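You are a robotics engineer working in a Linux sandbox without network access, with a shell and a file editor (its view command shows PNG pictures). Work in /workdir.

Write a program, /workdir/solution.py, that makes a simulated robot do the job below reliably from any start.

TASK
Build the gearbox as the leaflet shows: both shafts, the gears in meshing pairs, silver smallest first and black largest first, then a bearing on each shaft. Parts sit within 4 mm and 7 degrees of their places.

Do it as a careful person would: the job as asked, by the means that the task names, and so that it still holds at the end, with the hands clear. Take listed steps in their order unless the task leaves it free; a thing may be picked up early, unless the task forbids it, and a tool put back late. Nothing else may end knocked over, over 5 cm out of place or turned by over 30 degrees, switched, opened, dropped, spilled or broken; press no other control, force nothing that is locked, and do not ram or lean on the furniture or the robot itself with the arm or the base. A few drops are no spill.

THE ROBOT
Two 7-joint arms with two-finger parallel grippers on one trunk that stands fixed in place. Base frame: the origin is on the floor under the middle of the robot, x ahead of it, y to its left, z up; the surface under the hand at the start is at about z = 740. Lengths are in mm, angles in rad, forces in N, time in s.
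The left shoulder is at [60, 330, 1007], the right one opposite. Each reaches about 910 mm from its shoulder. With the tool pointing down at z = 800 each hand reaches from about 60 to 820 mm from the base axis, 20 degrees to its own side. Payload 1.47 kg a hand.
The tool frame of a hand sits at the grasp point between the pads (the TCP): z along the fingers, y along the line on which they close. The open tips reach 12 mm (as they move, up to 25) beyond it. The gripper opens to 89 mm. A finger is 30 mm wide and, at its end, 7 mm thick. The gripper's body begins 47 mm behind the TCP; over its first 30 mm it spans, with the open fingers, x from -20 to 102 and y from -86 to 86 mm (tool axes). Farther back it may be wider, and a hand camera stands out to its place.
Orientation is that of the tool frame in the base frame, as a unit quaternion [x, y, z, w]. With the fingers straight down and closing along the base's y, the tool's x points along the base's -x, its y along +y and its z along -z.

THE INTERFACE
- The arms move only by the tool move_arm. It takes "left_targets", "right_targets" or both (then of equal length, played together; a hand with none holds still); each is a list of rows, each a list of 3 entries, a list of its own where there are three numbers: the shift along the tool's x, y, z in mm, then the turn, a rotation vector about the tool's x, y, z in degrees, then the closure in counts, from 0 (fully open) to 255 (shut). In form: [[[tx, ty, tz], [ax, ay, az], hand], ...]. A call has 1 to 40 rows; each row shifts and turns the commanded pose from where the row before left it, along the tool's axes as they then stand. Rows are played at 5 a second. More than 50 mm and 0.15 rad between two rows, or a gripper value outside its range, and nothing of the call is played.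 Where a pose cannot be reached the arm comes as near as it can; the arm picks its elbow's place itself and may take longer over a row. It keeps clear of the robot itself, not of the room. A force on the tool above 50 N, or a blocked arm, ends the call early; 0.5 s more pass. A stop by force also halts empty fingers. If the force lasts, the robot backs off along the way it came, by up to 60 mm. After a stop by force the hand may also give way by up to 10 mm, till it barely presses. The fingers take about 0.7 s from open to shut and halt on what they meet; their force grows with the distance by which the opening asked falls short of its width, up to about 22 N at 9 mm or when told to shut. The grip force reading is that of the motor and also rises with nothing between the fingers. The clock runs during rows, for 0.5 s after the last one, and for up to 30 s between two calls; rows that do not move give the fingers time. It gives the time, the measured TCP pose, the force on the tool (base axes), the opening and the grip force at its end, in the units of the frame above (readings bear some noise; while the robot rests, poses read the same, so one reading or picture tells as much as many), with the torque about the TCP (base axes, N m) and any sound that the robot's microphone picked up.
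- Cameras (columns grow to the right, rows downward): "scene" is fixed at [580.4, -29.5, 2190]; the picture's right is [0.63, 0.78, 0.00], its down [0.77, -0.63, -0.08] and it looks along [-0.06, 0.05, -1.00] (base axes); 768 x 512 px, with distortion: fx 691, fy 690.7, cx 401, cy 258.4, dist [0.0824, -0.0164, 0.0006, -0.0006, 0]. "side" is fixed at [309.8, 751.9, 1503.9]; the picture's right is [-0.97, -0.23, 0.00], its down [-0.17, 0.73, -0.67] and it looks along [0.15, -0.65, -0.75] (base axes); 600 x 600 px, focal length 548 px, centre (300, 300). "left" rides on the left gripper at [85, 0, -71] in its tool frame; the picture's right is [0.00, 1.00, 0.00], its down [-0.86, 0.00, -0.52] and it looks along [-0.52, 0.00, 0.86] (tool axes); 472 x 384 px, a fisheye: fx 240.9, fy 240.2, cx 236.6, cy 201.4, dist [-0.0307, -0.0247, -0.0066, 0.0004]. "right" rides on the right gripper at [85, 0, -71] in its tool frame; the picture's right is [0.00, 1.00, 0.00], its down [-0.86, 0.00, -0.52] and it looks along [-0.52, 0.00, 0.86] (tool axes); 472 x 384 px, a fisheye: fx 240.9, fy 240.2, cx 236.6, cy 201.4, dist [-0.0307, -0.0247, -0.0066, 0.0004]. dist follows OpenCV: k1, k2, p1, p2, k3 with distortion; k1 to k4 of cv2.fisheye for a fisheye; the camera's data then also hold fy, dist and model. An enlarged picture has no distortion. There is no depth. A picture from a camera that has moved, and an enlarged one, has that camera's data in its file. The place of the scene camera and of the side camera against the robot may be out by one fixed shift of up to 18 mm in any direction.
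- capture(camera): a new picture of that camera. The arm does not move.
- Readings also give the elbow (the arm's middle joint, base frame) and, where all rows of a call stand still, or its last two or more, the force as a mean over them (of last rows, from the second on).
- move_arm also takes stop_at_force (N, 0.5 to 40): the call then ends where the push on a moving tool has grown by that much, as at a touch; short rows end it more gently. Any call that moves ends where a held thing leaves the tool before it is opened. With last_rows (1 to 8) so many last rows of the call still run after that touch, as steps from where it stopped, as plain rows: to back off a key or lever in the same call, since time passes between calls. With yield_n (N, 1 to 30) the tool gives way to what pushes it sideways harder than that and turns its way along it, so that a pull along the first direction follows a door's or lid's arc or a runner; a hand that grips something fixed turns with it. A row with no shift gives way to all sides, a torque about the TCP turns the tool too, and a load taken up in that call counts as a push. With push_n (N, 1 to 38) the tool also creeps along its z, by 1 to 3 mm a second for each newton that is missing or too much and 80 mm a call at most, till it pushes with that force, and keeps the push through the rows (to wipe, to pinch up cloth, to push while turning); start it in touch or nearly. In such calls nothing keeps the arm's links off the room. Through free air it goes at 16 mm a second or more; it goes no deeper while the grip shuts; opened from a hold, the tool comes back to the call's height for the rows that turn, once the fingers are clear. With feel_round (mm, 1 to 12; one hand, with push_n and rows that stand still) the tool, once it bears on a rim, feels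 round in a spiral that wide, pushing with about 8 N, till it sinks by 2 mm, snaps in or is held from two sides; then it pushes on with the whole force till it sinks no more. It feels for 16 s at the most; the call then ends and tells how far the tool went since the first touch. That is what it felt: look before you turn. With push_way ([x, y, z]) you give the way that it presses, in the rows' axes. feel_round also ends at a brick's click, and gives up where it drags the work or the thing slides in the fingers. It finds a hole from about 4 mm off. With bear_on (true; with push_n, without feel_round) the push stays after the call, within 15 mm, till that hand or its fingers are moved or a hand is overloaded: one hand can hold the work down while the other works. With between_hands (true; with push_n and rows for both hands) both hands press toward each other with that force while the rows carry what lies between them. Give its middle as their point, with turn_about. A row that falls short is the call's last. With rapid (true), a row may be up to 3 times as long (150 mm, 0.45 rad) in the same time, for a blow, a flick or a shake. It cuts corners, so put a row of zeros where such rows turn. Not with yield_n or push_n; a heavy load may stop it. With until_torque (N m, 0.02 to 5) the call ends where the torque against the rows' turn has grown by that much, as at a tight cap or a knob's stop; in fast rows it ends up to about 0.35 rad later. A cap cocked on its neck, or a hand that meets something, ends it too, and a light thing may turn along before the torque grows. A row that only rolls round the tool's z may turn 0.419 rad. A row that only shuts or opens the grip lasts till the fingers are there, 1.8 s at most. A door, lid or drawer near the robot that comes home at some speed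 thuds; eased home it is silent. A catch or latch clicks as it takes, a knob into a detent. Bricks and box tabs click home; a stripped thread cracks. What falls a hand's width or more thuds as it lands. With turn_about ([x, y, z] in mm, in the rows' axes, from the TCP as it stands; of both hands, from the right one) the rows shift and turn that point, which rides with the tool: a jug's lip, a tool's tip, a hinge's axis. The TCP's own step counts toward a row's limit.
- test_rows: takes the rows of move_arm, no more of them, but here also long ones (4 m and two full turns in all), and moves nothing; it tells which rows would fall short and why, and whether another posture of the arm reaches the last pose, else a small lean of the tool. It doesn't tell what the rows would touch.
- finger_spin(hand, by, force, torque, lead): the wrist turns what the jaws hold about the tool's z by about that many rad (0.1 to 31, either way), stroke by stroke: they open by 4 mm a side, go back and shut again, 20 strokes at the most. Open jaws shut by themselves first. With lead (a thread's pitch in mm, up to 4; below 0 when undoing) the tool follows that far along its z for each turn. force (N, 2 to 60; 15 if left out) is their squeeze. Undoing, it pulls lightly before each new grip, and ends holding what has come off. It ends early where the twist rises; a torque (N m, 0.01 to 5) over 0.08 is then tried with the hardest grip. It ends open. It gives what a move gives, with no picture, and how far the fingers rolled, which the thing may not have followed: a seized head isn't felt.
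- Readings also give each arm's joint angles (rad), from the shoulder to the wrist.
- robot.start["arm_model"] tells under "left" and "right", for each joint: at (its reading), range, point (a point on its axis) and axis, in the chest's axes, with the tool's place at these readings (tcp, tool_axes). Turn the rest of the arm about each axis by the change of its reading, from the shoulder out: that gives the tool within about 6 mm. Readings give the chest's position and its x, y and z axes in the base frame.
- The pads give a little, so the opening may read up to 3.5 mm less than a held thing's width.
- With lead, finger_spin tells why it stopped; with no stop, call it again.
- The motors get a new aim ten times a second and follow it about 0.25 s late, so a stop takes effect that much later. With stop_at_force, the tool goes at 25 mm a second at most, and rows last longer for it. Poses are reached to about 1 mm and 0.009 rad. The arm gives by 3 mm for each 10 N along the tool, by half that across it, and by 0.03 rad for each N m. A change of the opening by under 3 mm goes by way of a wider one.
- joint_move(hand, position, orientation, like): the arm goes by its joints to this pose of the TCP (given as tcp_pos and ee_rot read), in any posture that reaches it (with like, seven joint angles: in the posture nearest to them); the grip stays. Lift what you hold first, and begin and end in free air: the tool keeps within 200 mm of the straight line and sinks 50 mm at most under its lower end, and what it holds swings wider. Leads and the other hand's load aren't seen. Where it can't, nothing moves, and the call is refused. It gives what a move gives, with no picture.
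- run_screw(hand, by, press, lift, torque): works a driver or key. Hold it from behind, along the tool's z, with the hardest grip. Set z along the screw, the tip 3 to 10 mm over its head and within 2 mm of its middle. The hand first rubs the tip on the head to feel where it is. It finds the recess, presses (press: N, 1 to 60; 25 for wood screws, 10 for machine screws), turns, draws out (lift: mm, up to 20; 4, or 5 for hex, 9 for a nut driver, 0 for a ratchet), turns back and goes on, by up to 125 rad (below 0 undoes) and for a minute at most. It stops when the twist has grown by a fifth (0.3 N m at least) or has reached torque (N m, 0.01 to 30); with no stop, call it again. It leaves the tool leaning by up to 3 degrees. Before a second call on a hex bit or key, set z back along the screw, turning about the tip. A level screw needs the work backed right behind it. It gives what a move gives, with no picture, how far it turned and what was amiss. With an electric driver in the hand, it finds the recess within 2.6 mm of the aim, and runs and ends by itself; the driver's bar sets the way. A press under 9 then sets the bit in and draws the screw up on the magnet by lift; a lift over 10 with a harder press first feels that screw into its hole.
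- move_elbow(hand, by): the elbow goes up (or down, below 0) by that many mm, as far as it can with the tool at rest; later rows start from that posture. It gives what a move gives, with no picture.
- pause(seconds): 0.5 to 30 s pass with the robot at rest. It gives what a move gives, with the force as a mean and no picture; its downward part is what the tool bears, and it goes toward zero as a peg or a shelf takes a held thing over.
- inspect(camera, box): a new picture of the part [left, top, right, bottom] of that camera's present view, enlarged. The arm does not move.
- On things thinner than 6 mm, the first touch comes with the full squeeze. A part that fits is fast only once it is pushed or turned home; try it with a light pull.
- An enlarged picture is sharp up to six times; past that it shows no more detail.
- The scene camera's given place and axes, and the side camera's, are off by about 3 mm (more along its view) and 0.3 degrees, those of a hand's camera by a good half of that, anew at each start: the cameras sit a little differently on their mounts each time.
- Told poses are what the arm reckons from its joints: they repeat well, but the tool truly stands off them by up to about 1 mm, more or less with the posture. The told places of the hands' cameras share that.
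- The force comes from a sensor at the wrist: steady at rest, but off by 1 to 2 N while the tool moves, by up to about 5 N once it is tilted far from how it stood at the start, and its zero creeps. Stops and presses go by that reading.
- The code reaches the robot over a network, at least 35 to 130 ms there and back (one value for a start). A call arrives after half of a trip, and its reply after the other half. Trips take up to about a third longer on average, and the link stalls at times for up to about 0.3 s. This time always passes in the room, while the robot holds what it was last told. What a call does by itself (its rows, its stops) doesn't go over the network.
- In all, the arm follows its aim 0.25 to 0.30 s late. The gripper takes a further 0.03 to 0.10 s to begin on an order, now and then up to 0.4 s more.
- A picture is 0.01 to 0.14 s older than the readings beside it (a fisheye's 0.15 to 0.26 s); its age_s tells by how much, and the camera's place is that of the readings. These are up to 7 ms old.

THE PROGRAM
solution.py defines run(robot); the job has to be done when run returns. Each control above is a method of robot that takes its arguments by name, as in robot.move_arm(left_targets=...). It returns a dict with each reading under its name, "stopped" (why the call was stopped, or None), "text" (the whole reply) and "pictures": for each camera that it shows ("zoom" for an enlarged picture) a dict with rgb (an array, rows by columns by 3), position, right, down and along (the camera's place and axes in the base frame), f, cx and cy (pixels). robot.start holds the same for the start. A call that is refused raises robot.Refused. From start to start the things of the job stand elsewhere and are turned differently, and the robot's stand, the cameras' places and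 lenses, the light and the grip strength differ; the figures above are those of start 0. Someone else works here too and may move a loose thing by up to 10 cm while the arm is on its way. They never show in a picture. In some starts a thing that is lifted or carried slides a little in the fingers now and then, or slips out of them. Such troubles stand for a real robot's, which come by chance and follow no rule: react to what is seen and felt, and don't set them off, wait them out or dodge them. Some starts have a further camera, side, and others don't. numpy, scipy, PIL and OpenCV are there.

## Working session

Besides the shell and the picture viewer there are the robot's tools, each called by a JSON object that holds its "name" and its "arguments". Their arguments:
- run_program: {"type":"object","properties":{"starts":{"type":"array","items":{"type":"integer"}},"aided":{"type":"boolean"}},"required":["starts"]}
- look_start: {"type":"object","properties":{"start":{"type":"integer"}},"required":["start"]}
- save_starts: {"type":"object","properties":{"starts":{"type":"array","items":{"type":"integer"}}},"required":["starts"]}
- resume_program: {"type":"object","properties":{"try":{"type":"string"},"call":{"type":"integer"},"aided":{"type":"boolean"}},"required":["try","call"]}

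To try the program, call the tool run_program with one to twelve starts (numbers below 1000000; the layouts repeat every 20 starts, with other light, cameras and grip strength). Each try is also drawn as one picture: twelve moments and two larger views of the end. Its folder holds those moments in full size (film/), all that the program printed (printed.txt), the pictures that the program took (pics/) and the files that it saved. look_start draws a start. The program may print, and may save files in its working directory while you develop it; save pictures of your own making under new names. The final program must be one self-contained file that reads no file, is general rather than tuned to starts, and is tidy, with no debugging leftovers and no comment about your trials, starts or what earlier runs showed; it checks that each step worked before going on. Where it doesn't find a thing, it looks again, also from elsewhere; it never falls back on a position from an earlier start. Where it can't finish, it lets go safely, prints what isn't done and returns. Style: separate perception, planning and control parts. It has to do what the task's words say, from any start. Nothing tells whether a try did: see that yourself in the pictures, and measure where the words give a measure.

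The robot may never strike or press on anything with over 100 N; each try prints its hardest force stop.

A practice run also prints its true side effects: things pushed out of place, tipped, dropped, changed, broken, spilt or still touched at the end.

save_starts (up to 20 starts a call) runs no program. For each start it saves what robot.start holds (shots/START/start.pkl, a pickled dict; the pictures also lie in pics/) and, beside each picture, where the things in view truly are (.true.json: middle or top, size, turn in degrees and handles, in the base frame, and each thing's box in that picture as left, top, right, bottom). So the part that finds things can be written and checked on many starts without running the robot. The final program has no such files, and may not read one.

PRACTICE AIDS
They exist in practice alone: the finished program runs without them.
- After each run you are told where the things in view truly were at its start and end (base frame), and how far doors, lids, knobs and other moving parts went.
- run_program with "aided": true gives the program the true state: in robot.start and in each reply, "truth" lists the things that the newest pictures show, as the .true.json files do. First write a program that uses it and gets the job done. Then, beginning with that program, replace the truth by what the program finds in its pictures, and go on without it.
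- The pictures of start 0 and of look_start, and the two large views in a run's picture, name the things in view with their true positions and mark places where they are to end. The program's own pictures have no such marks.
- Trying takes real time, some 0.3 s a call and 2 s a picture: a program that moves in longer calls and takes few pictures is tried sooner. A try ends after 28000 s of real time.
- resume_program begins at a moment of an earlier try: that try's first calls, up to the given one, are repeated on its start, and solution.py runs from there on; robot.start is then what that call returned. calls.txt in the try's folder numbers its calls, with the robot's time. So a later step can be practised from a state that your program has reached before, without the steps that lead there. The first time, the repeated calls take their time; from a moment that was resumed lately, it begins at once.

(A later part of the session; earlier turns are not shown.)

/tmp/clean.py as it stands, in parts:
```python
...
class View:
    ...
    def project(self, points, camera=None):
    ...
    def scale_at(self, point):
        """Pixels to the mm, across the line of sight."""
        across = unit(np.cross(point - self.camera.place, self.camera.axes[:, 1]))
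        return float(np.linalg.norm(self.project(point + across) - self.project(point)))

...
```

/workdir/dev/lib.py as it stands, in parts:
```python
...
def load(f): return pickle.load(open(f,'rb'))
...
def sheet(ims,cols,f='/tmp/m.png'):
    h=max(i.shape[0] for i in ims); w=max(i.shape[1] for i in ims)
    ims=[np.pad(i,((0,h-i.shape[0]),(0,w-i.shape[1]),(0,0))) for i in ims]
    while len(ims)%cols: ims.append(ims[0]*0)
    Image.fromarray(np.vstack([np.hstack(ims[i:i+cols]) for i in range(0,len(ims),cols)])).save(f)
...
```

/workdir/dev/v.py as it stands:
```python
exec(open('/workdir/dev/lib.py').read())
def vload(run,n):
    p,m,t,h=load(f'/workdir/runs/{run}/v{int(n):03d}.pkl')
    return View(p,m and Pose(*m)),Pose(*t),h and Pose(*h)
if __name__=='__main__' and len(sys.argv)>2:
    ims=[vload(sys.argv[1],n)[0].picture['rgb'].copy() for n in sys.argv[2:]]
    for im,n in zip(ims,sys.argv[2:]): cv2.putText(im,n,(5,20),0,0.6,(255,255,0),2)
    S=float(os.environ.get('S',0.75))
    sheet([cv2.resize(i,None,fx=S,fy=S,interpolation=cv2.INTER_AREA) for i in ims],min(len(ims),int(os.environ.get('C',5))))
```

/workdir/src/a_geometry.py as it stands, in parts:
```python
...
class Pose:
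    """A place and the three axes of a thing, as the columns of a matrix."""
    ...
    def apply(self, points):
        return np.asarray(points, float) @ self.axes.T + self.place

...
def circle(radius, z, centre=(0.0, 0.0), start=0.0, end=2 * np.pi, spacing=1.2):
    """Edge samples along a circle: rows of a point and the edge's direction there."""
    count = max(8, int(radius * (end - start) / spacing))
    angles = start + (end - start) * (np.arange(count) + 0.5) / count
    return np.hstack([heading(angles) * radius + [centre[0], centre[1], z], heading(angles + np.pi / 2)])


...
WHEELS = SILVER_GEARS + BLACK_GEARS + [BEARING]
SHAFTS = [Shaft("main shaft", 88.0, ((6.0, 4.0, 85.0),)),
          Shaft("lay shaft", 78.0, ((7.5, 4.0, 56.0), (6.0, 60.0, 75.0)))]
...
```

View /tmp/m.png

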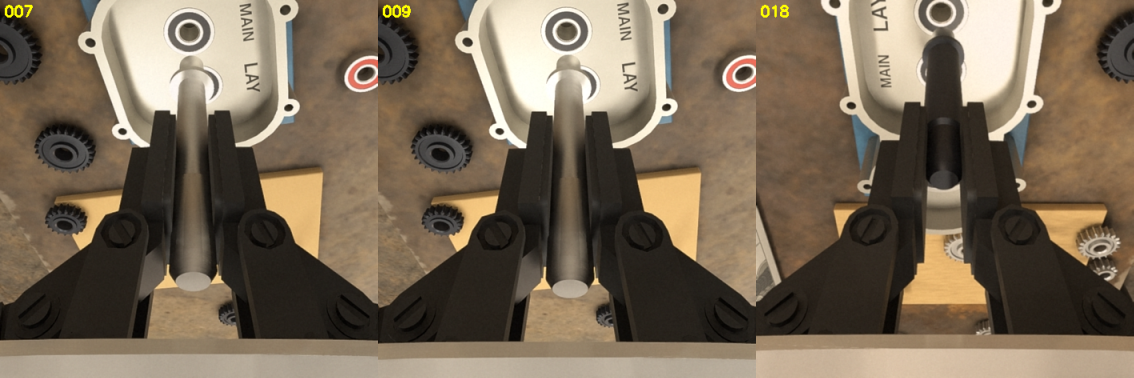

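```bash
cd /workdir; cat > dev/slides.py <<'EOF'
import sys,glob,re,numpy as np
np.set_printoptions(precision=1,suppress=True)
for d in sorted(glob.glob('/workdir/runs/%03d_*'%int(sys.argv[1])),key=lambda d:int(d.split('start')[1])):
    out=[];p=None
    for l in open(d+'/log.txt'):
        m=re.match(r'  (pick|measure_held) <\[(.*?)\] tilt (\S+)',l)
        if l.startswith('  find <'): name=l.split('<')[1].split('[')[0]
        if m:
            v=np.array([float(x) for x in m[2].split()]+[float(m[3])])
            if m[1]=='pick': p=v; out.append(''.join(w[0] for w in name.split())+':')
            else: out[-1]+=' %.1f,%.1f,%.0f'%((v-p)[0],(v-p)[2],v[3])
        if 'slipped' in l and '!! play' in l: out.append('SLIP')
    print(d.split('_')[-1],' | '.join(out))
EOF
python3 dev/slides.py 11; cut -c1-200 runs/011_start4/log.txt | sed -n 126,150p;  cut -c1-200 runs/011_start7/log.txt | sed -n 440,460p
```

```text
start1 ms: -2.0,1.5,5 -1.5,1.5,5 | ls: 1.1,0.2,0 | ssg: -1.7,1.7,0 | lbg: 0.4,0.7,0 | ssg: -0.5,0.4,1 | lbg: -0.1,0.2,1 | lsg: 0.2,1.0,1 | sbg: -0.4,0.7,1 | lsg: 0.1,0.7,0 | sbg: -0.3,0.4,0 | bb: -0.4,0.8,1 | bb: -1.4,1.0,0
start2 ms: -1.2,0.4,0 | ls: 1.6,-0.7,0 | ssg: -0.8,2.0,1 | lbg: -1.1,0.6,0 | ssg: -2.2,0.3,1 | lbg: -0.8,0.9,1 | lsg: -0.0,0.2,1 | sbg: -1.5,1.3,1 | lsg: 0.3,-0.6,0 | sbg: 0.1,0.7,24 | sbg: | sbg:
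start3 ms: -0.5,0.3,0 | ls: 1.3,0.0,0 | ssg: -1.7,1.2,0 | lbg: -0.2,0.7,0 | ssg: -0.1,0.0,1 | lbg: -0.4,0.4,0 | lsg: -1.4,0.3,1 | sbg: 0.1,0.5,0 | lsg: -0.0,0.1,0
start4 ms: -0.6,1.5,0 | ls: 0.1,1.4,0 | ssg: -2.5,2.6,1 | SLIP | lbg: -1.1,1.5,0 | ssg: -1.5,1.7,1 | lbg: -1.1,0.8,1 | lsg: -0.5,1.2,1 | sbg: -0.1,1.6,1 | lsg: -0.1,6.5,0 | sbg: -0.8,1.5,1 | bb: -1.5,2.7,0
start5 ms: -0.8,1.2,0 -1.2,1.2,0 | ls: -1.8,1.0,0 -1.6,1.0,0 7.4,-0.6,20
start6 ms: 0.1,1.2,5 | ls: -0.5,1.0,5 -2.6,4.6,8
start7 ms: -0.1,1.4,5 | ls: 0.8,0.4,0 | ssg: -1.5,1.7,1 | lbg: -0.5,0.4,0 | ssg: -0.9,3.0,0 | lbg: -0.4,0.4,0 | lsg: -0.6,0.6,1 | sbg: 0.3,0.3,0 | lsg: -0.7,-0.2,1 | sbg: 0.6,0.3,1 | bb: -1.8,3.3,1 | bb: | SLIP
start8 ms: -1.5,2.5,6 -1.5,3.0,6 11.0,-2.9,15
start9 ms: -0.3,0.4,0 -0.1,2.2,4 | ls: 21.5,-5.7,27
start10 ms: -1.3,1.1,0 -1.1,1.5,0 | ls: 0.4,-0.1,0 | ssg: -1.9,0.9,1 | lbg: -0.2,5.4,1 | ssg: -1.4,0.6,2 | lbg: 0.1,0.4,1 | lsg: -0.8,0.8,1 | sbg: -0.2,0.2,1 | lsg: -0.2,0.7,0 | sbg: 0.0,0.7,1 | bb: -1.3,1.2,0 | bb: -0.9,1.2,0
  parts_on [<largest black gear [319.37 -90.6  747.  ] tilt 0.0 yaw 3.4 sc 0.58>]
  find <largest black gear [319.37 -90.6  747.  ] tilt 0.0 yaw 3.4 sc 0.58>
  play r t202 n7 <[319.37 -90.6  828.57] tilt 0.0 yaw 46.7> err [ 0.13  1.4  -0.17]/0.2 j7 0.81 el 1126 F [0. 0. 0.] op 74.0 
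  look_at v030
  settled <largest black gear [319.76 -90.57 747.  ] tilt 0.0 yaw 3.1 sc 0.63>
  play r t203 n2 <[319.76 -90.57 823.57] tilt 0.0 yaw 46.5> err [ 0.74  0.67 -0.47]/0.3 j7 0.81 el 1126 F [ 0.  0. -0.] op 74.0 
  play r t207 n15 <[319.76 -90.57 763.57] tilt 0.0 yaw 46.5> err [ 0.74  1.27 -1.07]/0.3 j7 0.85 el 1112 F [ 0. -0.  0.] op 74.0 
  play r t208 n1 <[319.76 -90.57 763.57] tilt 0.0 yaw 46.5> err [ 0.74  1.17 -0.87]/0.3 j7 0.86 el 1114 F [-0.  0. -0.] op 57.6 
  !! play Setback('the largest black gear slipped out of the fingers')
  !! pick Setback('the largest black gear slipped out of the fingers')
  play r t211 n1 <[320.8 -89.4 793.2] tilt 0.1 yaw 46.2> err [-0.1  0.   0. ]/0.0 j7 0.83 el 1119 F [ 0.  0. -0.] op 7.9 
  play r t212 n2 <[320.78 -89.34 823.2 ] tilt 0.1 yaw 46.2> err [-0.98 -0.16 -0.1 ]/0.2 j7 0.81 el 1130 F [ 0. -0. -0.] op 7.9 
  play r t214 n7 <[ 428.19 -204.32  905.  ] tilt 0.0 yaw 45.0> err [0.01 0.22 0.  ]/0.3 j7 0.40 el 1111 F [-0.  0. -0.] op 88.8 
  look_at v031
  parts_on [<small black gear [ 427.2  -201.05  756.  ] tilt 0.0 yaw -5.7 sc 0.68>]
  play r t217 n6 <[ 319.37  -90.6  1010.  ] tilt 0.0 yaw 45.0> err [-0.27  1.    0.3 ]/0.2 j7 0.72 el 1177 F [ 0. -0. -0.] op 88.8 
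  look_at v032
  look_at v033
  look_at v034
  look_at v035
  parts_on [<small black gear [ 426.42 -200.31  756.  ] tilt 0.0 yaw -5.4 sc 0.78>, <small silver gear [339.42  71.47 753.38] tilt 33.3 yaw 11.2 sc 0.41>, <largest black gear [333.17 -99.54 747.  ] ti
  play r t225 n4 <[333.17 -99.54 905.  ] tilt 0.0 yaw 45.0> err [-0.47 -0.16 -0.3 ]/0.1 j7 0.73 el 1149 F [0. 0. 0.] op 88.8 
  look_at v036
  parts_on [<largest black gear [332.87 -99.24 747.  ] tilt 0.0 yaw 5.5 sc 0.59>]
  find <largest black gear [332.87 -99.24 747.  ] tilt 0.0 yaw 5.5 sc 0.59>
  parts_on [<ball bearing [518.76 157.53 754.  ] tilt 0.0 yaw 0.0 sc 0.96>]
  find <ball bearing [518.76 157.53 754.  ] tilt 0.0 yaw 0.0 sc 0.96>
  play l t557 n13 <[518.76 157.53 840.9 ] tilt 0.0 yaw -180.0> err [ 0.04  0.27 -0.3 ]/0.2 j7 -1.98 el 1088 F [0. 0. 0.] op 48.4 
  look_at v082
  play l t559 n2 <[518.92 157.48 835.9 ] tilt 0.0 yaw -180.0> err [ 0.38  0.32 -0.1 ]/0.2 j7 -1.98 el 1086 F [-0. -0. -0.] op 48.4 
  play l t562 n15 <[518.92 157.48 775.9 ] tilt 0.0 yaw -180.0> err [ 0.88  0.22 -0.4 ]/0.2 j7 -1.96 el 1061 F [-0. -0.  0.] op 48.4 
  play l t564 n1 <[518.92 157.48 775.9 ] tilt 0.0 yaw -180.0> err [ 0.88  0.22 -0.3 ]/0.2 j7 -1.96 el 1061 F [0. 0. 0.] op 31.6 
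  play l t565 n2 <[518.92 157.48 805.9 ] tilt 0.0 yaw -180.0> err [0.38 0.22 0.1 ]/0.2 j7 -1.97 el 1076 F [ 0.  0. -0.] op 31.6 
  pick <[ 0.84  0.   21.6 ] tilt 0.1 yaw -179.8>
  !! play Setback('the ball bearing slipped out of the fingers')
  play l t571 n1 <[476.7  27.  906.2] tilt 0.3 yaw -50.1> err [ 0.3  1.  -0.7]/0.2 j7 0.37 el 1193 F [ 0. -0.  0.] op 8.0 
  play l t572 n3 <[456.76 -32.65 935.  ] tilt 0.0 yaw -45.0> err [ 0.04  0.35 -0.7 ]/0.4 j7 0.51 el 1200 F [-0. -0.  0.] op 88.3 
  look_wide v083
  find_case_again <[417.17 -47.61 776.  ] tilt 0.0 yaw 20.0>
  look_at v084
  see_fitted <ball bearing [454.08 -33.4  850.27] tilt 0.3 yaw 0.0 sc 0.00>
  check FAILED
  play l t576 n17 <[ 200.  630. 1030.] tilt 0.0 yaw -45.0> err [-3.6 -1.8  0.6]/0.4 j7 -0.66 el 993 F [ 0. -0.  0.] op 88.3 
  play l t578 n2 <[ 200.  630. 1030.] tilt 0.0 yaw -45.0> err [ 0.7 -0.3 -0.5]/0.4 j7 -0.66 el 994 F [0. 0. 0.] op 88.3 
  can_follow NO <[ 805.95 -369.83  905.  ] tilt 0.0 yaw 120.0>
  can_follow NO <[ 805.95 -369.83  905.  ] tilt 0.0 yaw 105.0>
```

```bash
cd /workdir; cat > dev/t_zoom.py <<'EOF'
exec(open('/workdir/dev/v.py').read().split("if __name__")[0])
def crop(v,pt,half=14,out=420,edges=(),gamma=0.6):
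    c=v.project(pt); s=v.scale_at(pt); h=half*s; k=out/(2*h)
    M=np.array([[k,0,-(c[0]-h)*k],[0,k,-(c[1]-h)*k]])
    im=cv2.warpAffine(v.picture['rgb'],M,(out,out),flags=cv2.INTER_CUBIC)
    im=(255*(im/255.)**gamma).astype(np.uint8)
    for e,pose,col in edges:
        for u in v.project(pose.apply(e[:,:3]))@M[:,:2].T+M[:,2]:
            cv2.circle(im,(int(round(u[0])),int(round(u[1]))),1,col,-1)
    return im
EOF
cat > /tmp/t.py <<'EOF'
exec(open('/workdir/dev/t_zoom.py').read())
ims=[[],[]]
for run,n,k,P in (('011_start5',15,1,[472.15,-297.99,771]),('011_start5',17,1,None),('011_start9',16,1,[578.3,-457.25,771]),('011_start9',7,0,None)):
    v,t,h=vload(run,n); kind=SHAFTS[k]
    pose=Pose(np.array(P,float)) if P else t*h
    e=np.vstack([circle(10,2,spacing=2),circle(4.5,kind.height,spacing=2)])
    ims[0].append(crop(v,pose.place,20,edges=[(e,pose,(255,0,0))])); ims[1].append(crop(v,pose.apply([0,0,kind.height]),12,edges=[(e,pose,(255,0,0))]))
sheet(ims[0]+ims[1],4)
EOF
python3 /tmp/t.py
```

```text
(no output)
```

View /tmp/m.png

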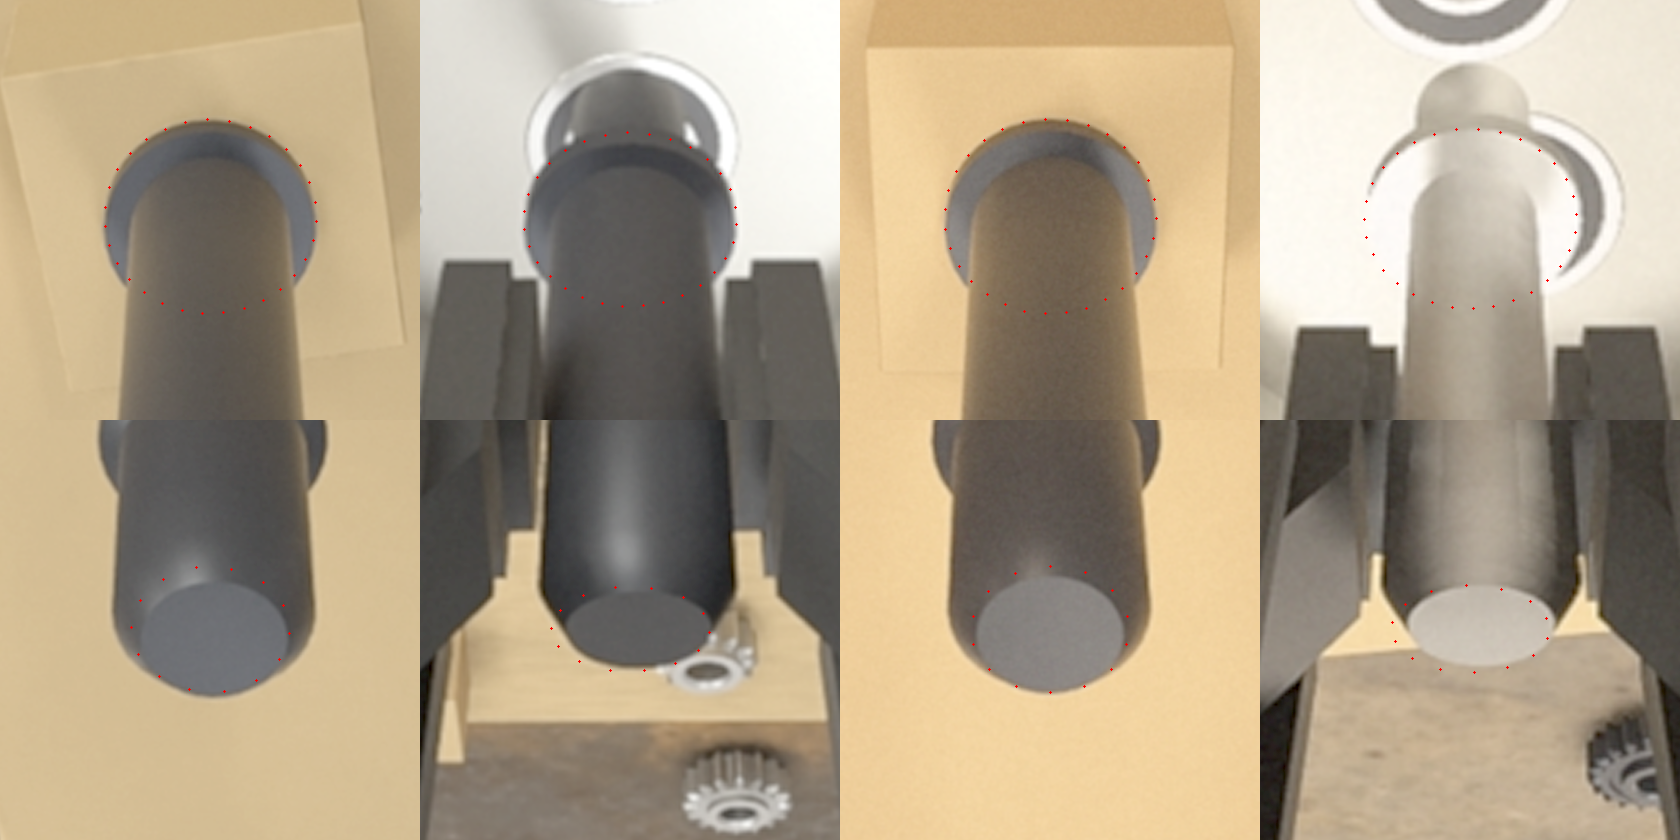

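```bash
cd /workdir/runs; cut -c1-190 011_start2/log.txt | sed -n 278,300p; echo; grep -m1 "survey" 011_start4/log.txt; cut -c1-190 011_start4/log.txt | sed -n 408,414p; echo; cut -c1-190 011_start7/log.txt | sed -n 90,101p; grep -m1 -B1 "survey" 011_start3/log.txt | cut -c1-1500; cd ..; python3 - <<'EOF'
exec(open('/workdir/dev/v.py').read().split("if __name__")[0])
import re
ims=[]
for run,line in (('011_start2',290),('011_start4',414),('011_start7',100)):
    L=open(f'runs/{run}/log.txt').read().split('\n')[:line]
    ns=[re.search(r'v(\d+)',l)[1] for l in L if 'look_at v' in l][-2:]
    ims+=[vload(run,n)[0].picture['rgb'] for n in ns]
sheet([cv2.resize(i,None,fx=.8,fy=.8,interpolation=cv2.INTER_AREA) for i in ims[::2]+ims[1::2]],3)
EOF
```

```text
  play l t359 n1 <[387.63  21.95 923.  ] tilt 0.5 yaw -77.3> err [ 0.17  0.05 -0.4 ]/0.3 j7 -0.09 el 1253 F [ 0. -0. -0.] op 88.3 
  look_at v052
  see_fitted <largest silver gear [387.83  21.19 828.21] tilt 0.5 yaw 4.6 sc 0.52>
  check OK largest silver gear on the main seat <[387.83  21.19 828.21] tilt 0.5 yaw 4.6> off [-0.06 -0.31  0.21] cpu 46
  play l t363 n16 <[ 200.  630. 1030.] tilt 0.0 yaw -75.0> err [-1.5 -1.  -0.7]/0.2 j7 -1.23 el 1005 F [ 0. -0.  0.] op 88.3 
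  play r t366 n11 <[ 311.94 -236.64  905.  ] tilt 0.0 yaw 90.0> err [ 1.26 -0.56 -1.3 ]/0.2 j7 -0.38 el 1119 F [ 0. -1.  0.] op 88.8 
  look_at v053
  parts_on [<smallest black gear [ 312.47 -235.98  752.34] tilt 24.7 yaw -2.5 sc 0.51>]
  find <smallest black gear [ 312.47 -235.97  752.37] tilt 24.8 yaw -2.3 sc 0.52>
  play r t370 n18 <[ 280.81 -237.72  830.52] tilt 24.8 yaw 177.7> err [ 2.49  0.62 38.28]/0.2 j7 -1.75 el 902 F [ 0. -2.  0.] op 55.6 
  play r t371 n2 <[ 280.81 -237.72  830.52] tilt 24.8 yaw 177.7> err [ 3.49  0.82 35.08]/0.5 j7 -1.75 el 905 F [ 0. -2.  0.] op 55.6 
  play r t372 n2 <[ 280.81 -237.72  830.52] tilt 24.8 yaw 177.7> err [ 3.69  1.22 32.78]/0.5 j7 -1.75 el 900 F [ 0. -1. -0.] op 55.6 
  !! pick Setback('the right arm fell 33 mm short')
  play r t373 n1 <[ 284.5 -236.5  863.3] tilt 24.8 yaw 177.7> err [0. 0. 0.]/0.5 j7 -1.75 el 901 F [-0. -1.  0.] op 63.6 
  play r t374 n2 <[ 271.93 -237.07  890.53] tilt 24.8 yaw 177.7> err [-0.13  0.57  0.37]/0.5 j7 -1.68 el 938 F [-0. -1. -0.] op 63.6 
  play r t376 n6 <[ 312.47 -235.97  905.  ] tilt 0.0 yaw 180.0> err [ 0.03  0.27 -0.4 ]/0.9 j7 -1.79 el 1036 F [ 0. -0.  0.] op 88.8 
  look_at v054
  parts_on [<smallest black gear [ 311.61 -236.15  752.12] tilt 24.5 yaw -0.7 sc 0.60>]
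  find <smallest black gear [ 311.61 -236.15  752.12] tilt 24.5 yaw -0.7 sc 0.60>
  play r t378 n7 <[ 276.6  -235.96  829.02] tilt 24.5 yaw 179.3> err [ 1.1   1.36 29.58]/1.1 j7 -1.71 el 902 F [-0. -1. -0.] op 55.6 
  play r t379 n2 <[ 276.6  -235.96  829.02] tilt 24.5 yaw 179.3> err [ 1.2   1.26 27.88]/1.1 j7 -1.72 el 902 F [ 0. -2.  0.] op 55.6 
  play r t380 n2 <[ 276.6  -235.96  829.02] tilt 24.5 yaw 179.3> err [ 1.5   2.56 26.28]/1.3 j7 -1.70 el 900 F [ 0. -2.  0.] op 55.6 
  !! pick Setback('the right arm fell 26 mm short')

  survey case <[463.42 -42.39 776.  ] tilt 0.0 yaw -88.5> leaflet <[657.14 140.38 740.  ] tilt 0.0 yaw -3.5> shift [-9.98 -9.68 -0.42]
  see_fitted <ball bearing [463.13 -40.96 838.9 ] tilt 1.0 yaw 0.0 sc 0.65>
  check OK ball bearing on the main seat <[463.13 -40.96 838.9 ] tilt 1.0 yaw 0.0> off [-0.21  0.41 -1.1 ] cpu 101
  play r t534 n29 <[ 681.36 -132.47  905.  ] tilt 0.0 yaw -90.0> err [ 0.74  1.37 -0.9 ]/0.3 j7 2.19 el 1168 F [-0. -0. -0.] op 88.3 
  look_at v078
  parts_on [<ball bearing [ 682.08 -134.35  745.  ] tilt 0.0 yaw -0.3 sc 0.94>]
  find <ball bearing [ 682.1  -134.36  745.  ] tilt 0.0 yaw -0.0 sc 0.94>
  !! pick Setback('there is no room to grip the ball bearing')

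  play l t148 n13 <[243.02 151.44 905.  ] tilt 0.0 yaw -75.0> err [ 2.28 -0.04  1.5 ]/0.2 j7 -0.83 el 1249 F [ 0.  0. -0.] op 88.8 
  play l t150 n2 <[243.02 151.44 905.  ] tilt 0.0 yaw -75.0> err [-0.02  0.16 -0.8 ]/0.3 j7 -0.83 el 1249 F [0. 0. 0.] op 88.8 
  look_at v022
  parts_on [<smallest silver gear [242.72 153.16 747.  ] tilt 0.0 yaw 0.2 sc 0.79>]
  find <smallest silver gear [242.72 153.16 747.  ] tilt 0.0 yaw 0.1 sc 0.80>
  play l t154 n7 <[242.72 153.16 832.03] tilt 0.0 yaw -103.7> err [-1.42  0.54 -1.33]/0.2 j7 -1.26 el 1279 F [-0.  0.  0.] op 46.1 
  play l t155 n2 <[242.72 153.16 832.03] tilt 0.0 yaw -103.7> err [ 0.28 -0.06 -0.03]/0.2 j7 -1.26 el 1280 F [ 0. -0.  0.] op 46.1 
  look_at v023
  play l t156 n2 <[243.2  153.51 827.03] tilt 0.0 yaw -103.5> err [-0.1  -0.31  0.07]/0.2 j7 -1.26 el 1281 F [ 0. -0.  0.] op 46.1 
  play l t160 n15 <[243.2  153.51 772.06] tilt 0.0 yaw -103.5> err [ 0.5  -0.31  0.14]/0.2 j7 -1.24 el 1300 F [-0.  0.  1.] op 46.1 stopped in row 15 (left hand): the force on the tool chang
  !! pick Setback('the fingers met something on the way to the smallest silver gear')
  play l t161 n1 <[243.2  153.51 772.06] tilt 0.0 yaw -103.5> err [ 0.5  -0.31  0.14]/0.2 j7 -1.24 el 1300 F [ 0. -0.  0.] op 54.0 
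  parts_on [<ball bearing [ 615.29 -337.41  745.  ] tilt 0.0 yaw 0.0 sc 0.98>, <ball bearing [537.89 -20.71 745.  ] tilt 0.0 yaw 0.1 sc 0.98>, <smallest silver gear [320.99 392.19 756.  ] tilt 0.0 yaw 4.6 sc 0.86>, <large silver gear [296.73  18.22 756.  ] tilt 0.0 yaw -3.0 sc 0.80>, <small silver gear [276.53 163.56 754.05] tilt 36.5 yaw 14.8 sc 0.75>, <largest silver gear [321.92 317.7  747.  ] tilt 0.0 yaw 5.7 sc 0.72>, <lay shaft [ 474.1  -227.51  771.  ] tilt 0.0 yaw -0.0 sc 0.71>, <main shaft [478.14 336.68 771.  ] tilt 0.0 yaw -0.0 sc 0.68>, <largest black gear [ 335.81 -223.89  756.  ] tilt 0.0 yaw -0.6 sc 0.60>, <largest silver gear [ 441.12 -364.53  754.8 ] tilt 27.0 yaw -6.4 sc 0.59>, <small black gear [284.29 -97.4  752.17] tilt 20.0 yaw -3.4 sc 0.57>, <small silver gear [ 329.62 -325.34  749.65] tilt 16.8 yaw -0.5 sc 0.50>, <None [ 780. -278.  759.] tilt 0.0 yaw 0.0 sc 0.22>, <None [306. -98. 759.] tilt 0.0 yaw 0.0 sc 0.21>, <None [ 805. -354.  759.] tilt 0.0 yaw 0.0 sc 0.20>, <None [ 514. -516.  759.] tilt 0.0 yaw 0.0 sc 0.19>, <None [547. 449. 759.] tilt 0.0 yaw 0.0 sc 0.18>]
  survey case <[411.91  36.87 776.  ] tilt 0.0 yaw -92.4> leaflet <[590.95 197.05 740.  ] tilt 0.0 yaw -3.5> shift [-2.7  -1.65 -3.93]
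```

View /tmp/m.png

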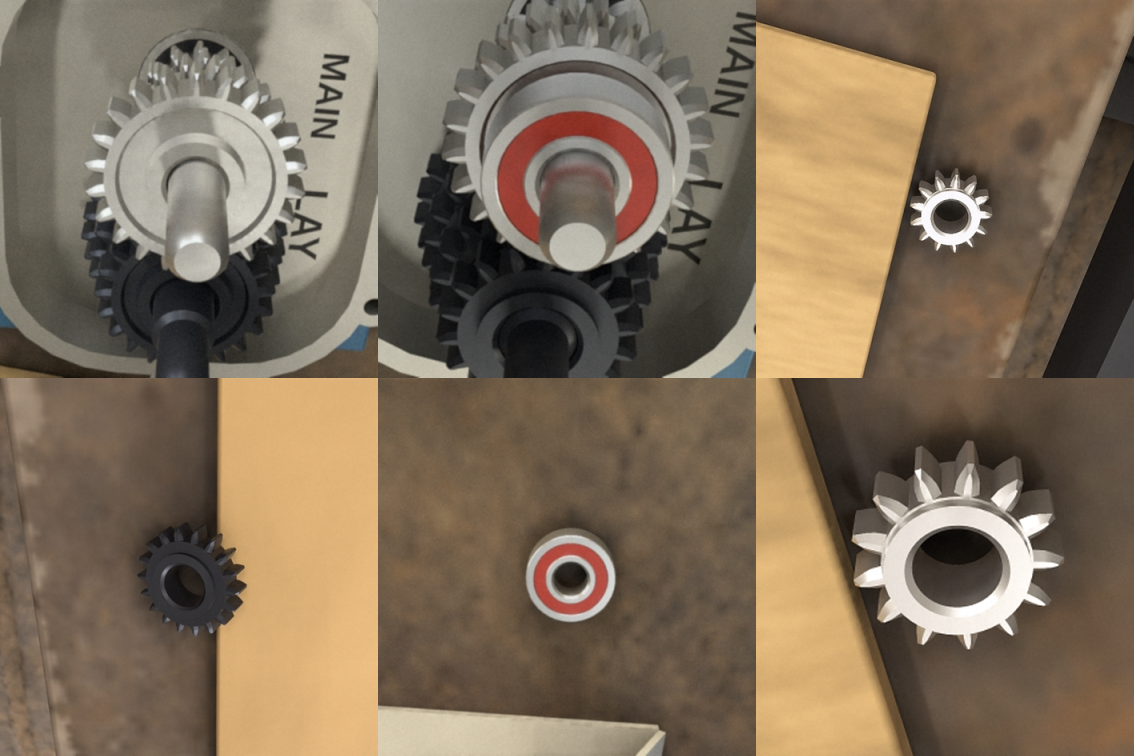

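```bash
cd /workdir; ls; ls shots | head -30; python3 - <<'EOF'
import pickle,glob,json,numpy as np
np.set_printoptions(precision=1,suppress=True,linewidth=200)
s=pickle.load(open('shots/0/start.pkl','rb'))
m=s['arm_model']['left']
print(m.keys() if isinstance(m,dict) else type(m))
for k,v in m.items():
    if isinstance(v,list) and isinstance(v[0],dict):
        for j in v: print(j)
    else: print(k,v)
T=json.load(open('dev/truth.json'))
for s,things in (T.items() if isinstance(T,dict) else enumerate(T)):
    things=things if isinstance(things,list) else things.values()
    d={t['name']:t for t in things}
    out=[]
    for n in ('main shaft','lay shaft'):
        if n in d and n+' board' in d:
            b=d[n+' board']; a=np.radians(b['yaw']); R=np.array([[np.cos(a),np.sin(a)],[-np.sin(a),np.cos(a)]])
            out.append((b['centre'],b['size'],b['yaw'],R@(np.array(d[n]['centre'])-b['centre'])[:2]))
    print(s,*out)
EOF
cut -c1-170 runs/011_start2/log.txt | sed -n 345,400p | grep -v can_follow | head -40
```

```text
dev
pics
runs
shots
solution.py
src
start0
0
1
10
11
12
13
14
15
16
17
18
19
2
3
4
5
6
7
8
9
dict_keys(['at', 'range', 'point', 'axis', 'slides', 'tcp', 'tool_axes'])
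at [1.16379, -0.69482, -0.65537, 2.17032, -0.40125, 1.55666, -2.50385]
range [[-3.05433, 3.05433], [-2.02458, 2.05949], [-3.05433, 3.05433], [-0.05236, 3.15905], [-3.05433, 3.05433], [-1.65806, 3.10669], [-3.05433, 3.05433]]
point [[60.0, 330.0, 0.0], [60.0, 330.0, 0.0], [-14.3, 502.3, 225.1], [27.8, 485.6, 251.7], [322.0, 305.8, 318.2], [322.0, 305.8, 318.2], [383.1, 260.6, 221.1]]
axis [[0.0, 0.0, -1.0], [0.9183, 0.3959, 0.0], [0.2535, -0.5879, -0.7682], [0.5427, 0.7438, -0.3902], [-0.8042, 0.5942, 0.0143], [0.5943, 0.8043, 0.0004], [0.0, -0.0005, 1.0]]
slides [False, False, False, False, False, False, False]
tcp [383.1, 260.7, 71.3]
tool_axes [[-1.0, -0.0013, 0.0], [-0.0013, 1.0, 0.0005], [0.0, 0.0005, -1.0]]
0 ([490.0, 295.0, 755.0], [170.0, 260.0, 31.0], -90.0, array([-42.,  88.])) ([490.0, -215.0, 755.0], [170.0, 260.0, 31.0], -90.0, array([42., 88.]))
1 ([440.0, 195.0, 755.0], [170.0, 260.0, 31.0], -90.0, array([-42.,  88.]))
2 ([440.0, 245.0, 755.0], [170.0, 260.0, 31.0], -90.0, array([-42.,  88.]))
3 ([384.0, -191.0, 755.0], [170.0, 260.0, 31.0], -87.0, array([42.7, 87.9]))
4 ([452.0, 250.0, 755.0], [170.0, 260.0, 31.0], -77.0, array([-42.3,  87.8])) ([440.0, -265.0, 755.0], [170.0, 260.0, 31.0], -90.0, array([42., 88.]))
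5 ([390.0, 245.0, 755.0], [170.0, 260.0, 31.0], -90.0, array([-42.,  88.])) ([385.0, -254.0, 755.0], [170.0, 260.0, 31.0], -91.0, array([41.5, 87.7]))
6 ([390.0, 195.0, 755.0], [170.0, 260.0, 31.0], -90.0, array([-42.,  88.])) ([387.0, -317.0, 755.0], [170.0, 260.0, 31.0], -93.0, array([42.5, 87.3]))
7 ([390.0, 195.0, 755.0], [170.0, 260.0, 31.0], -90.0, array([-42.,  88.])) ([390.0, -315.0, 755.0], [170.0, 260.0, 31.0], -90.0, array([42., 88.]))
8 ([440.0, 95.0, 755.0], [170.0, 260.0, 31.0], -90.0, array([-42.,  88.])) ([440.0, -415.0, 755.0], [170.0, 260.0, 31.0], -90.0, array([42., 88.]))
9 ([490.0, 95.0, 755.0], [170.0, 260.0, 31.0], -90.0, array([-42.,  88.]))
10 ([390.0, 145.0, 755.0], [170.0, 260.0, 31.0], -90.0, array([-42.,  88.])) ([390.0, -365.0, 755.0], [170.0, 260.0, 31.0], -90.0, array([42., 88.]))
11 ([490.0, 95.0, 755.0], [170.0, 260.0, 31.0], -90.0, array([-42.,  88.]))
12 ([490.0, 195.0, 755.0], [170.0, 260.0, 31.0], -90.0, array([-42.,  88.])) ([490.0, -315.0, 755.0], [170.0, 260.0, 31.0], -90.0, array([42., 88.]))
13 ([540.0, 245.0, 755.0], [170.0, 260.0, 31.0], -90.0, array([-42.,  88.])) ([558.0, -275.0, 755.0], [170.0, 260.0, 31.0], -91.0, array([42.5, 87.8]))
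14 ([490.0, 145.0, 755.0], [170.0, 260.0, 31.0], -90.0, array([-42.,  88.])) ([490.0, -365.0, 755.0], [170.0, 260.0, 31.0], -90.0, array([42., 88.]))
15 ([390.0, 195.0, 755.0], [170.0, 260.0, 31.0], -90.0, array([-42.,  88.])) ([390.0, -315.0, 755.0], [170.0, 260.0, 31.0], -90.0, array([42., 88.]))
16 ([440.0, 345.0, 755.0], [170.0, 260.0, 31.0], -90.0, array([-42.,  88.])) ([440.0, -165.0, 755.0], [170.0, 260.0, 31.0], -90.0, array([42., 88.]))
17 ([440.0, 295.0, 755.0], [170.0, 260.0, 31.0], -90.0, array([-42.,  88.])) ([440.0, -215.0, 755.0], [170.0, 260.0, 31.0], -90.0, array([42., 88.]))
18 ([440.0, 145.0, 755.0], [170.0, 260.0, 31.0], -90.0, array([-42.,  88.])) ([440.0, -365.0, 755.0], [170.0, 260.0, 31.0], -90.0, array([42., 88.]))
19 ([440.0, 195.0, 755.0], [170.0, 260.0, 31.0], -90.0, array([-42.,  88.])) ([440.0, -315.0, 755.0], [170.0, 260.0, 31.0], -90.0, array([42., 88.]))
  play r t415 n4 <[ 311.97 -236.27  839.24] tilt 0.0 yaw 179.6> err [ 0.03  0.37 -0.64]/0.5 j7 -1.79 el 1002 F [-0. -1.  0.] op 55.6 
  look_at v061
  settled <smallest black gear [ 311.44 -236.05  752.5 ] tilt 25.8 yaw 0.2 sc 0.70>
  play r t417 n2 <[ 311.44 -236.05  834.24] tilt 0.0 yaw -179.9> err [ 0.56  0.45 -0.44]/0.5 j7 -1.80 el 1001 F [-0. -0.  1.] op 55.6 
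  play r t420 n15 <[ 311.44 -236.05  774.24] tilt 0.0 yaw -179.9> err [-0.14  0.15 -0.64]/0.5 j7 -1.83 el 987 F [-0. -0.  1.] op 55.6 
  play r t422 n1 <[ 311.44 -236.05  774.24] tilt 0.0 yaw -179.9> err [-0.24  0.05 -0.44]/0.5 j7 -1.83 el 987 F [-1. -0.  1.] op 39.2 
  play r t423 n2 <[ 311.44 -236.05  804.24] tilt 0.0 yaw -179.9> err [-0.44  0.45 -0.04]/0.5 j7 -1.81 el 992 F [-0. -0.  0.] op 39.2 
  pick <[-0.37  0.   21.3 ] tilt 26.2 yaw 179.8>
  look_wide v062
  find_case_again <[491.16  95.56 776.  ] tilt 0.0 yaw 19.9>
  look_at v063
  see_held <smallest black gear [ 311.14 -235.23  782.19] tilt 24.1 yaw -0.0 sc 0.51>
  measure_held <[-0.27  0.45 22.01] tilt 24.5 yaw 158.6>
  play r t425 n2 <[ 311.44 -236.05  834.24] tilt 0.0 yaw -179.9> err [-0.04  0.45 -0.04]/0.5 j7 -1.80 el 1000 F [ 0. -1. -0.] op 39.2 
  play r t427 n9 <[ 491.16 -114.44 1010.  ] tilt 0.0 yaw 180.0> err [ 2.44  0.84 -2.4 ]/0.6 j7 -1.91 el 1133 F [-1. -0. -0.] op 39.2 
  play r t428 n2 <[ 491.16 -114.44 1010.  ] tilt 0.0 yaw 180.0> err [ 0.04 -0.06 -0.5 ]/0.6 j7 -1.91 el 1133 F [-0. -0. -0.] op 39.2 
  look_at v064
  play r t430 n7 <[ 530.89 -104.89  806.66] tilt 0.0 yaw 180.0> err [-2.49 -0.61 -0.86]/0.6 j7 -1.91 el 1050 F [-0. -1.  0.] op 39.2 
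  play r t431 n2 <[ 530.89 -104.89  806.66] tilt 0.0 yaw 180.0> err [ 0.81 -0.51  0.04]/0.6 j7 -1.92 el 1050 F [-0. -1. -0.] op 39.2 
  play r t435 n17 <[ 530.89 -104.89  773.66] tilt 0.0 yaw 180.0> err [ 0.21 -0.91  1.14]/0.6 j7 -1.91 el 1039 F [-0. -0. -0.] op 39.2 
  play r t436 n1 <[ 530.89 -104.89  773.66] tilt 0.0 yaw 180.0> err [ 0.11 -0.91  1.24]/0.6 j7 -1.91 el 1039 F [ 0. -0.  0.] op 55.2 
  play r t438 n5 <[ 531.16 -104.44  905.  ] tilt 0.0 yaw 180.0> err [1.14 0.04 1.2 ]/0.6 j7 -1.94 el 1090 F [-0. -1.  1.] op 88.3 
  look_at v065
  parts_on [<smallest black gear [ 534.54 -105.28  747.  ] tilt 0.0 yaw -0.1 sc 0.57>]
  find <smallest black gear [ 534.54 -105.28  747.  ] tilt 0.0 yaw -0.1 sc 0.57>
  play r t440 n4 <[ 534.54 -105.28  831.24] tilt 0.0 yaw 179.9> err [ 0.16 -0.12  1.06]/0.6 j7 -1.93 el 1059 F [ 0. -1.  0.] op 55.2 
  look_at v066
  play r t441 n2 <[ 534.23 -105.3   826.24] tilt 0.0 yaw 179.8> err [ 0.37 -0.1   1.36]/0.6 j7 -1.93 el 1057 F [ 0. -1.  1.] op 55.2 
  play r t442 n2 <[ 534.23 -105.3   826.24] tilt 0.0 yaw 179.8> err [ 0.47 -0.4  -0.64]/0.6 j7 -1.93 el 1057 F [-0.  0.  1.] op 55.2 
  play r t446 n15 <[ 534.23 -105.3   766.24] tilt 0.0 yaw 179.8> err [-0.23 -0.7  -0.64]/0.7 j7 -1.92 el 1033 F [-0. -0.  1.] op 55.2 
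  play r t447 n1 <[ 534.23 -105.3   766.24] tilt 0.0 yaw 179.8> err [-0.23 -0.7  -0.54]/0.7 j7 -1.92 el 1033 F [-0. -0.  1.] op 39.2 
  play r t448 n2 <[ 534.23 -105.3   796.24] tilt 0.0 yaw 179.8> err [ 0.37 -0.5  -0.34]/0.6 j7 -1.92 el 1047 F [-0. -1. -1.] op 39.2 
  pick <[-0.38  0.   18.69] tilt 0.6 yaw -179.9>
  play r t450 n2 <[ 534.23 -105.3   826.24] tilt 0.0 yaw 179.8> err [ 0.27 -0.   -0.54]/0.7 j7 -1.93 el 1057 F [-0. -1.  0.] op 39.2 
  play r t452 n6 <[ 491.16 -114.44 1010.  ] tilt 0.0 yaw 180.0> err [ 1.54  1.14 -0.1 ]/0.6 j7 -1.91 el 1133 F [-0. -0.  0.] op 39.2 
  look_at v067
  play r t454 n7 <[ 530.78 -104.44  795.92] tilt 0.0 yaw 180.0> err [ 0.02 -0.46 -0.82]/0.6 j7 -1.91 el 1045 F [-0. -1.  0.] op 39.2 
```

View /workdir/start0/pics/000_side.png

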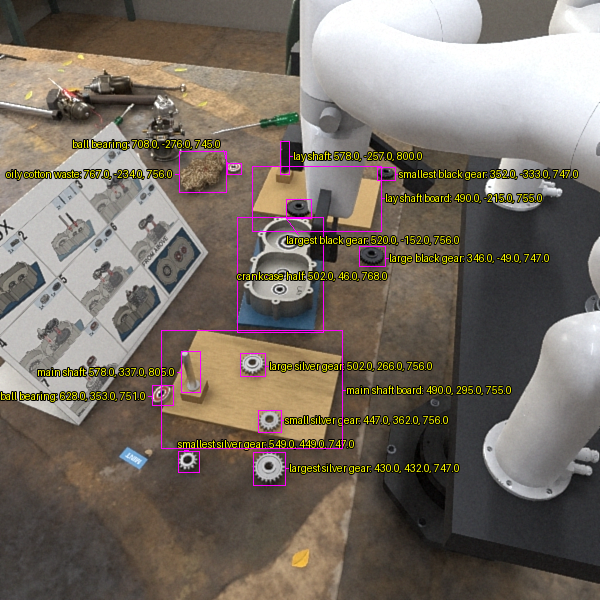

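```bash
cd /workdir; cut -c1-260 runs/011_start4/log.txt | sed -n 10,47p | grep -v "^  play\|look_at"; echo; cut -c1-260 runs/011_start7/log.txt | sed -n 10,38p | grep -v "^  play\|look_at"; grep -n "survey" runs/011_start4/log.txt | cut -c1-100; grep -c . runs/011_start4/log.txt; grep -n "find <" runs/011_start4/log.txt | cut -c1-100
```

```text
  parts_on [<ball bearing [596.84 -60.32 745.  ] tilt 0.0 yaw -0.1 sc 0.98>, <ball bearing [ 681.89 -132.78  752.59] tilt 32.9 yaw 4.4 sc 0.98>, <smallest silver gear [325.35 -13.2  756.  ] tilt 0.0 yaw 6.3 sc 0.91>, <main shaft [ 528.2  -305.55  771.  ] tilt 
  survey case <[463.42 -42.39 776.  ] tilt 0.0 yaw -88.5> leaflet <[657.14 140.38 740.  ] tilt 0.0 yaw -3.5> shift [-9.98 -9.68 -0.42]
  look_wide v004
  look_wide v005
  look_wide v006
  calibrate_camera <[-1.8   1.42  0.66] tilt 0.1 yaw 0.1><[465.34 -41.51 776.  ] tilt 0.0 yaw -88.8>
  parts_on [<lay shaft [ 529.67 -307.43  771.  ] tilt 0.0 yaw 0.0 sc 0.75>]
  parts_on [<lay shaft [ 528.95 -307.38  771.  ] tilt 0.0 yaw 0.0 sc 0.75>, <small black gear [ 428.08 -202.97  756.  ] tilt 0.0 yaw -5.1 sc 0.61>, <None [ 529.2  -279.55  759.  ] tilt 0.0 yaw 0.0 sc 0.20>]
  parts_on [<large silver gear [341.55  74.65 747.  ] tilt 0.0 yaw -7.2 sc 0.78>]
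  parts_on [<ball bearing [596.84 -60.31 745.  ] tilt 0.0 yaw -0.1 sc 0.98>, <ball bearing [ 681.36 -132.47  745.  ] tilt 0.0 yaw 0.0 sc 0.98>, <smallest silver gear [326.41 -12.78 749.13] tilt 12.9 yaw 5.8 sc 0.90>, <main shaft [ 528.19 -305.56  771.  ] tilt 
  survey case <[465.34 -41.51 776.  ] tilt 0.0 yaw -88.8> leaflet <[657.14 140.38 740.  ] tilt 0.0 yaw -3.5> shift [-9.98 -9.68 -0.42]
  parts_on [<lay shaft [ 528.98 -306.67  771.  ] tilt 0.0 yaw -0.0 sc 0.72>]
  parts_on [<main shaft [528.06 310.62 771.  ] tilt 0.0 yaw 0.0 sc 0.60>]
  find <main shaft [528.06 310.61 771.  ] tilt 0.0 yaw 0.0 sc 0.60>

  parts_on [<ball bearing [ 528.83 -201.07  745.  ] tilt 0.0 yaw -0.0 sc 0.98>, <ball bearing [521.62 158.84 745.  ] tilt 0.0 yaw 0.0 sc 0.96>, <smallest silver gear [243.02 151.44 747.  ] tilt 0.0 yaw 0.7 sc 0.89>, <main shaft [ 477.76 -355.47  771.  ] tilt 0
  survey case <[417.78 -46.46 776.  ] tilt 0.0 yaw 20.2> leaflet <[572.58  46.92 740.  ] tilt 0.0 yaw -0.5> shift [ -3.29 -12.67   6.2 ]
  look_wide v004
  look_wide v005
  look_wide v006
  calibrate_camera <[ 1.21  0.46 -1.56] tilt 0.1 yaw 0.0><[419.18 -46.46 776.  ] tilt 0.0 yaw 20.1>
  parts_on [<lay shaft [ 478.67 -357.63  771.  ] tilt 0.0 yaw 0.0 sc 0.78>]
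  parts_on [<ball bearing [ 530.46 -202.63  745.  ] tilt 0.0 yaw 0.0 sc 0.97>, <lay shaft [ 478.52 -357.8   771.  ] tilt 0.0 yaw -0.0 sc 0.79>, <small black gear [ 401.95 -437.    748.67] tilt 8.9 yaw 7.2 sc 0.65>, <largest black gear [ 387.8  -297.32  747.  ]
  parts_on [<main shaft [477.82 236.76 771.  ] tilt 0.0 yaw -0.0 sc 0.73>]
  find <main shaft [477.83 236.76 771.  ] tilt 0.0 yaw 0.0 sc 0.73>
11:  survey case <[463.42 -42.39 776.  ] tilt 0.0 yaw -88.5> leaflet <[657.14 140.38 740.  ] tilt 0.
34:  survey case <[465.34 -41.51 776.  ] tilt 0.0 yaw -88.8> leaflet <[657.14 140.38 740.  ] tilt 0.
250:  survey case <[464.02 -41.89 776.  ] tilt 0.0 yaw -88.6> leaflet <[657.57 143.19 740.  ] tilt 0
291:  survey case <[463.46 -41.83 776.  ] tilt 0.0 yaw -88.6> leaflet <[657.14 140.38 740.  ] tilt 0
459
42:  find <main shaft [528.06 310.61 771.  ] tilt 0.0 yaw 0.0 sc 0.60>
74:  find <lay shaft [ 528.61 -306.69  771.  ] tilt 0.0 yaw -0.0 sc 0.73>
101:  find <smallest silver gear [324.71 -12.53 747.  ] tilt 0.0 yaw 5.9 sc 0.82>
127:  find <largest black gear [319.37 -90.6  747.  ] tilt 0.0 yaw 3.4 sc 0.58>
150:  find <largest black gear [332.87 -99.24 747.  ] tilt 0.0 yaw 5.5 sc 0.59>
181:  find <small silver gear [468.84 233.59 756.  ] tilt 0.0 yaw -7.9 sc 0.74>
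210:  find <large black gear [ 303.62 -209.27  753.42] tilt 20.9 yaw -0.6 sc 0.41>
255:  find <large silver gear [340.16  73.27 747.  ] tilt 0.0 yaw -7.2 sc 0.75>
296:  find <small black gear [ 427.69 -201.88  756.  ] tilt 0.0 yaw -5.8 sc 0.63>
328:  find <largest silver gear [341.06 303.66 756.  ] tilt 0.0 yaw -4.6 sc 0.74>
358:  find <smallest black gear [ 337.19 -323.31  756.  ] tilt 0.0 yaw 6.2 sc 0.60>
386:  find <ball bearing [597.98 -61.72 745.  ] tilt 0.0 yaw -0.1 sc 0.95>
413:  find <ball bearing [ 682.1  -134.36  745.  ] tilt 0.0 yaw -0.0 sc 0.94>
419:  find <ball bearing [ 682.32 -134.02  745.  ] tilt 0.0 yaw 0.0 sc 0.95>
425:  find <ball bearing [ 681.81 -133.76  745.  ] tilt 0.0 yaw -0.2 sc 0.94>
431:  find <ball bearing [ 681.81 -133.82  745.  ] tilt 0.0 yaw 0.0 sc 0.95>
437:  find <ball bearing [ 681.8  -133.77  745.  ] tilt 0.0 yaw 0.1 sc 0.95>
443:  find <ball bearing [ 681.75 -133.73  745.  ] tilt 0.0 yaw 0.1 sc 0.95>
449:  find <ball bearing [ 681.76 -133.73  745.  ] tilt 0.0 yaw 0.0 sc 0.95>
455:  find <ball bearing [ 681.82 -133.8   745.  ] tilt 0.0 yaw 0.0 sc 0.95>
```

```bash
cd /workdir; cat > dev/collect.py <<'EOF'
exec(open('/workdir/dev/t_zoom.py').read())
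import re
KINDS={k.name:k for k in WHEELS+SHAFTS}
def parse(s):
    m=re.match(r'<(.*?) ?\[(.*?)\] tilt (\S+) yaw ([-\d.]+)',s); return m[1],np.array([float(x) for x in m[2].split()]),float(m[3]),float(m[4])
def records(runs):
    """(run, what, view number, kind, place, tilt)"""
    for d in runs:
        L=open(f'/workdir/runs/{d}/log.txt').read().split('\n'); last=None; found=None
        for i,l in enumerate(L):
            m=re.match(r'  look_at v(\d+)',l)
            if m: last=int(m[1])
            if l.startswith('  find <'): found=parse(l[7:]); yield d,'examine',last,KINDS[found[0]],found[1],found[2]
            if l.startswith('  pick <'): yield d,'approach',last,KINDS[found[0]],found[1],found[2]
            if l.startswith('  see_held <'): p=parse(l[11:]); yield d,'held',last,KINDS[p[0]],p[1],p[2]
            if l.startswith('  see_fitted <') and 'check OK' in L[i+1]: p=parse(l[13:]); yield d,'fitted',last,KINDS[p[0]],p[1],p[2]
RUNS=[f'011_start{s}' for s in range(1,11)]
EOF
cat > /tmp/t.py <<'EOF'
exec(open('/workdir/dev/collect.py').read())
ims=[]
for k in SHAFTS:
    row=[]
    for d,what,n,kind,p,tilt in records(['011_start3','011_start10']):
        if kind is k and what in('examine','held'):
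            v,t,h=vload(d,n); row.append(crop(v,p+[0,0,30],48,470,gamma=0.55))
    ims+=row[:4]
sheet(ims,4)
EOF
python3 /tmp/t.py
```

```text
(no output)
```

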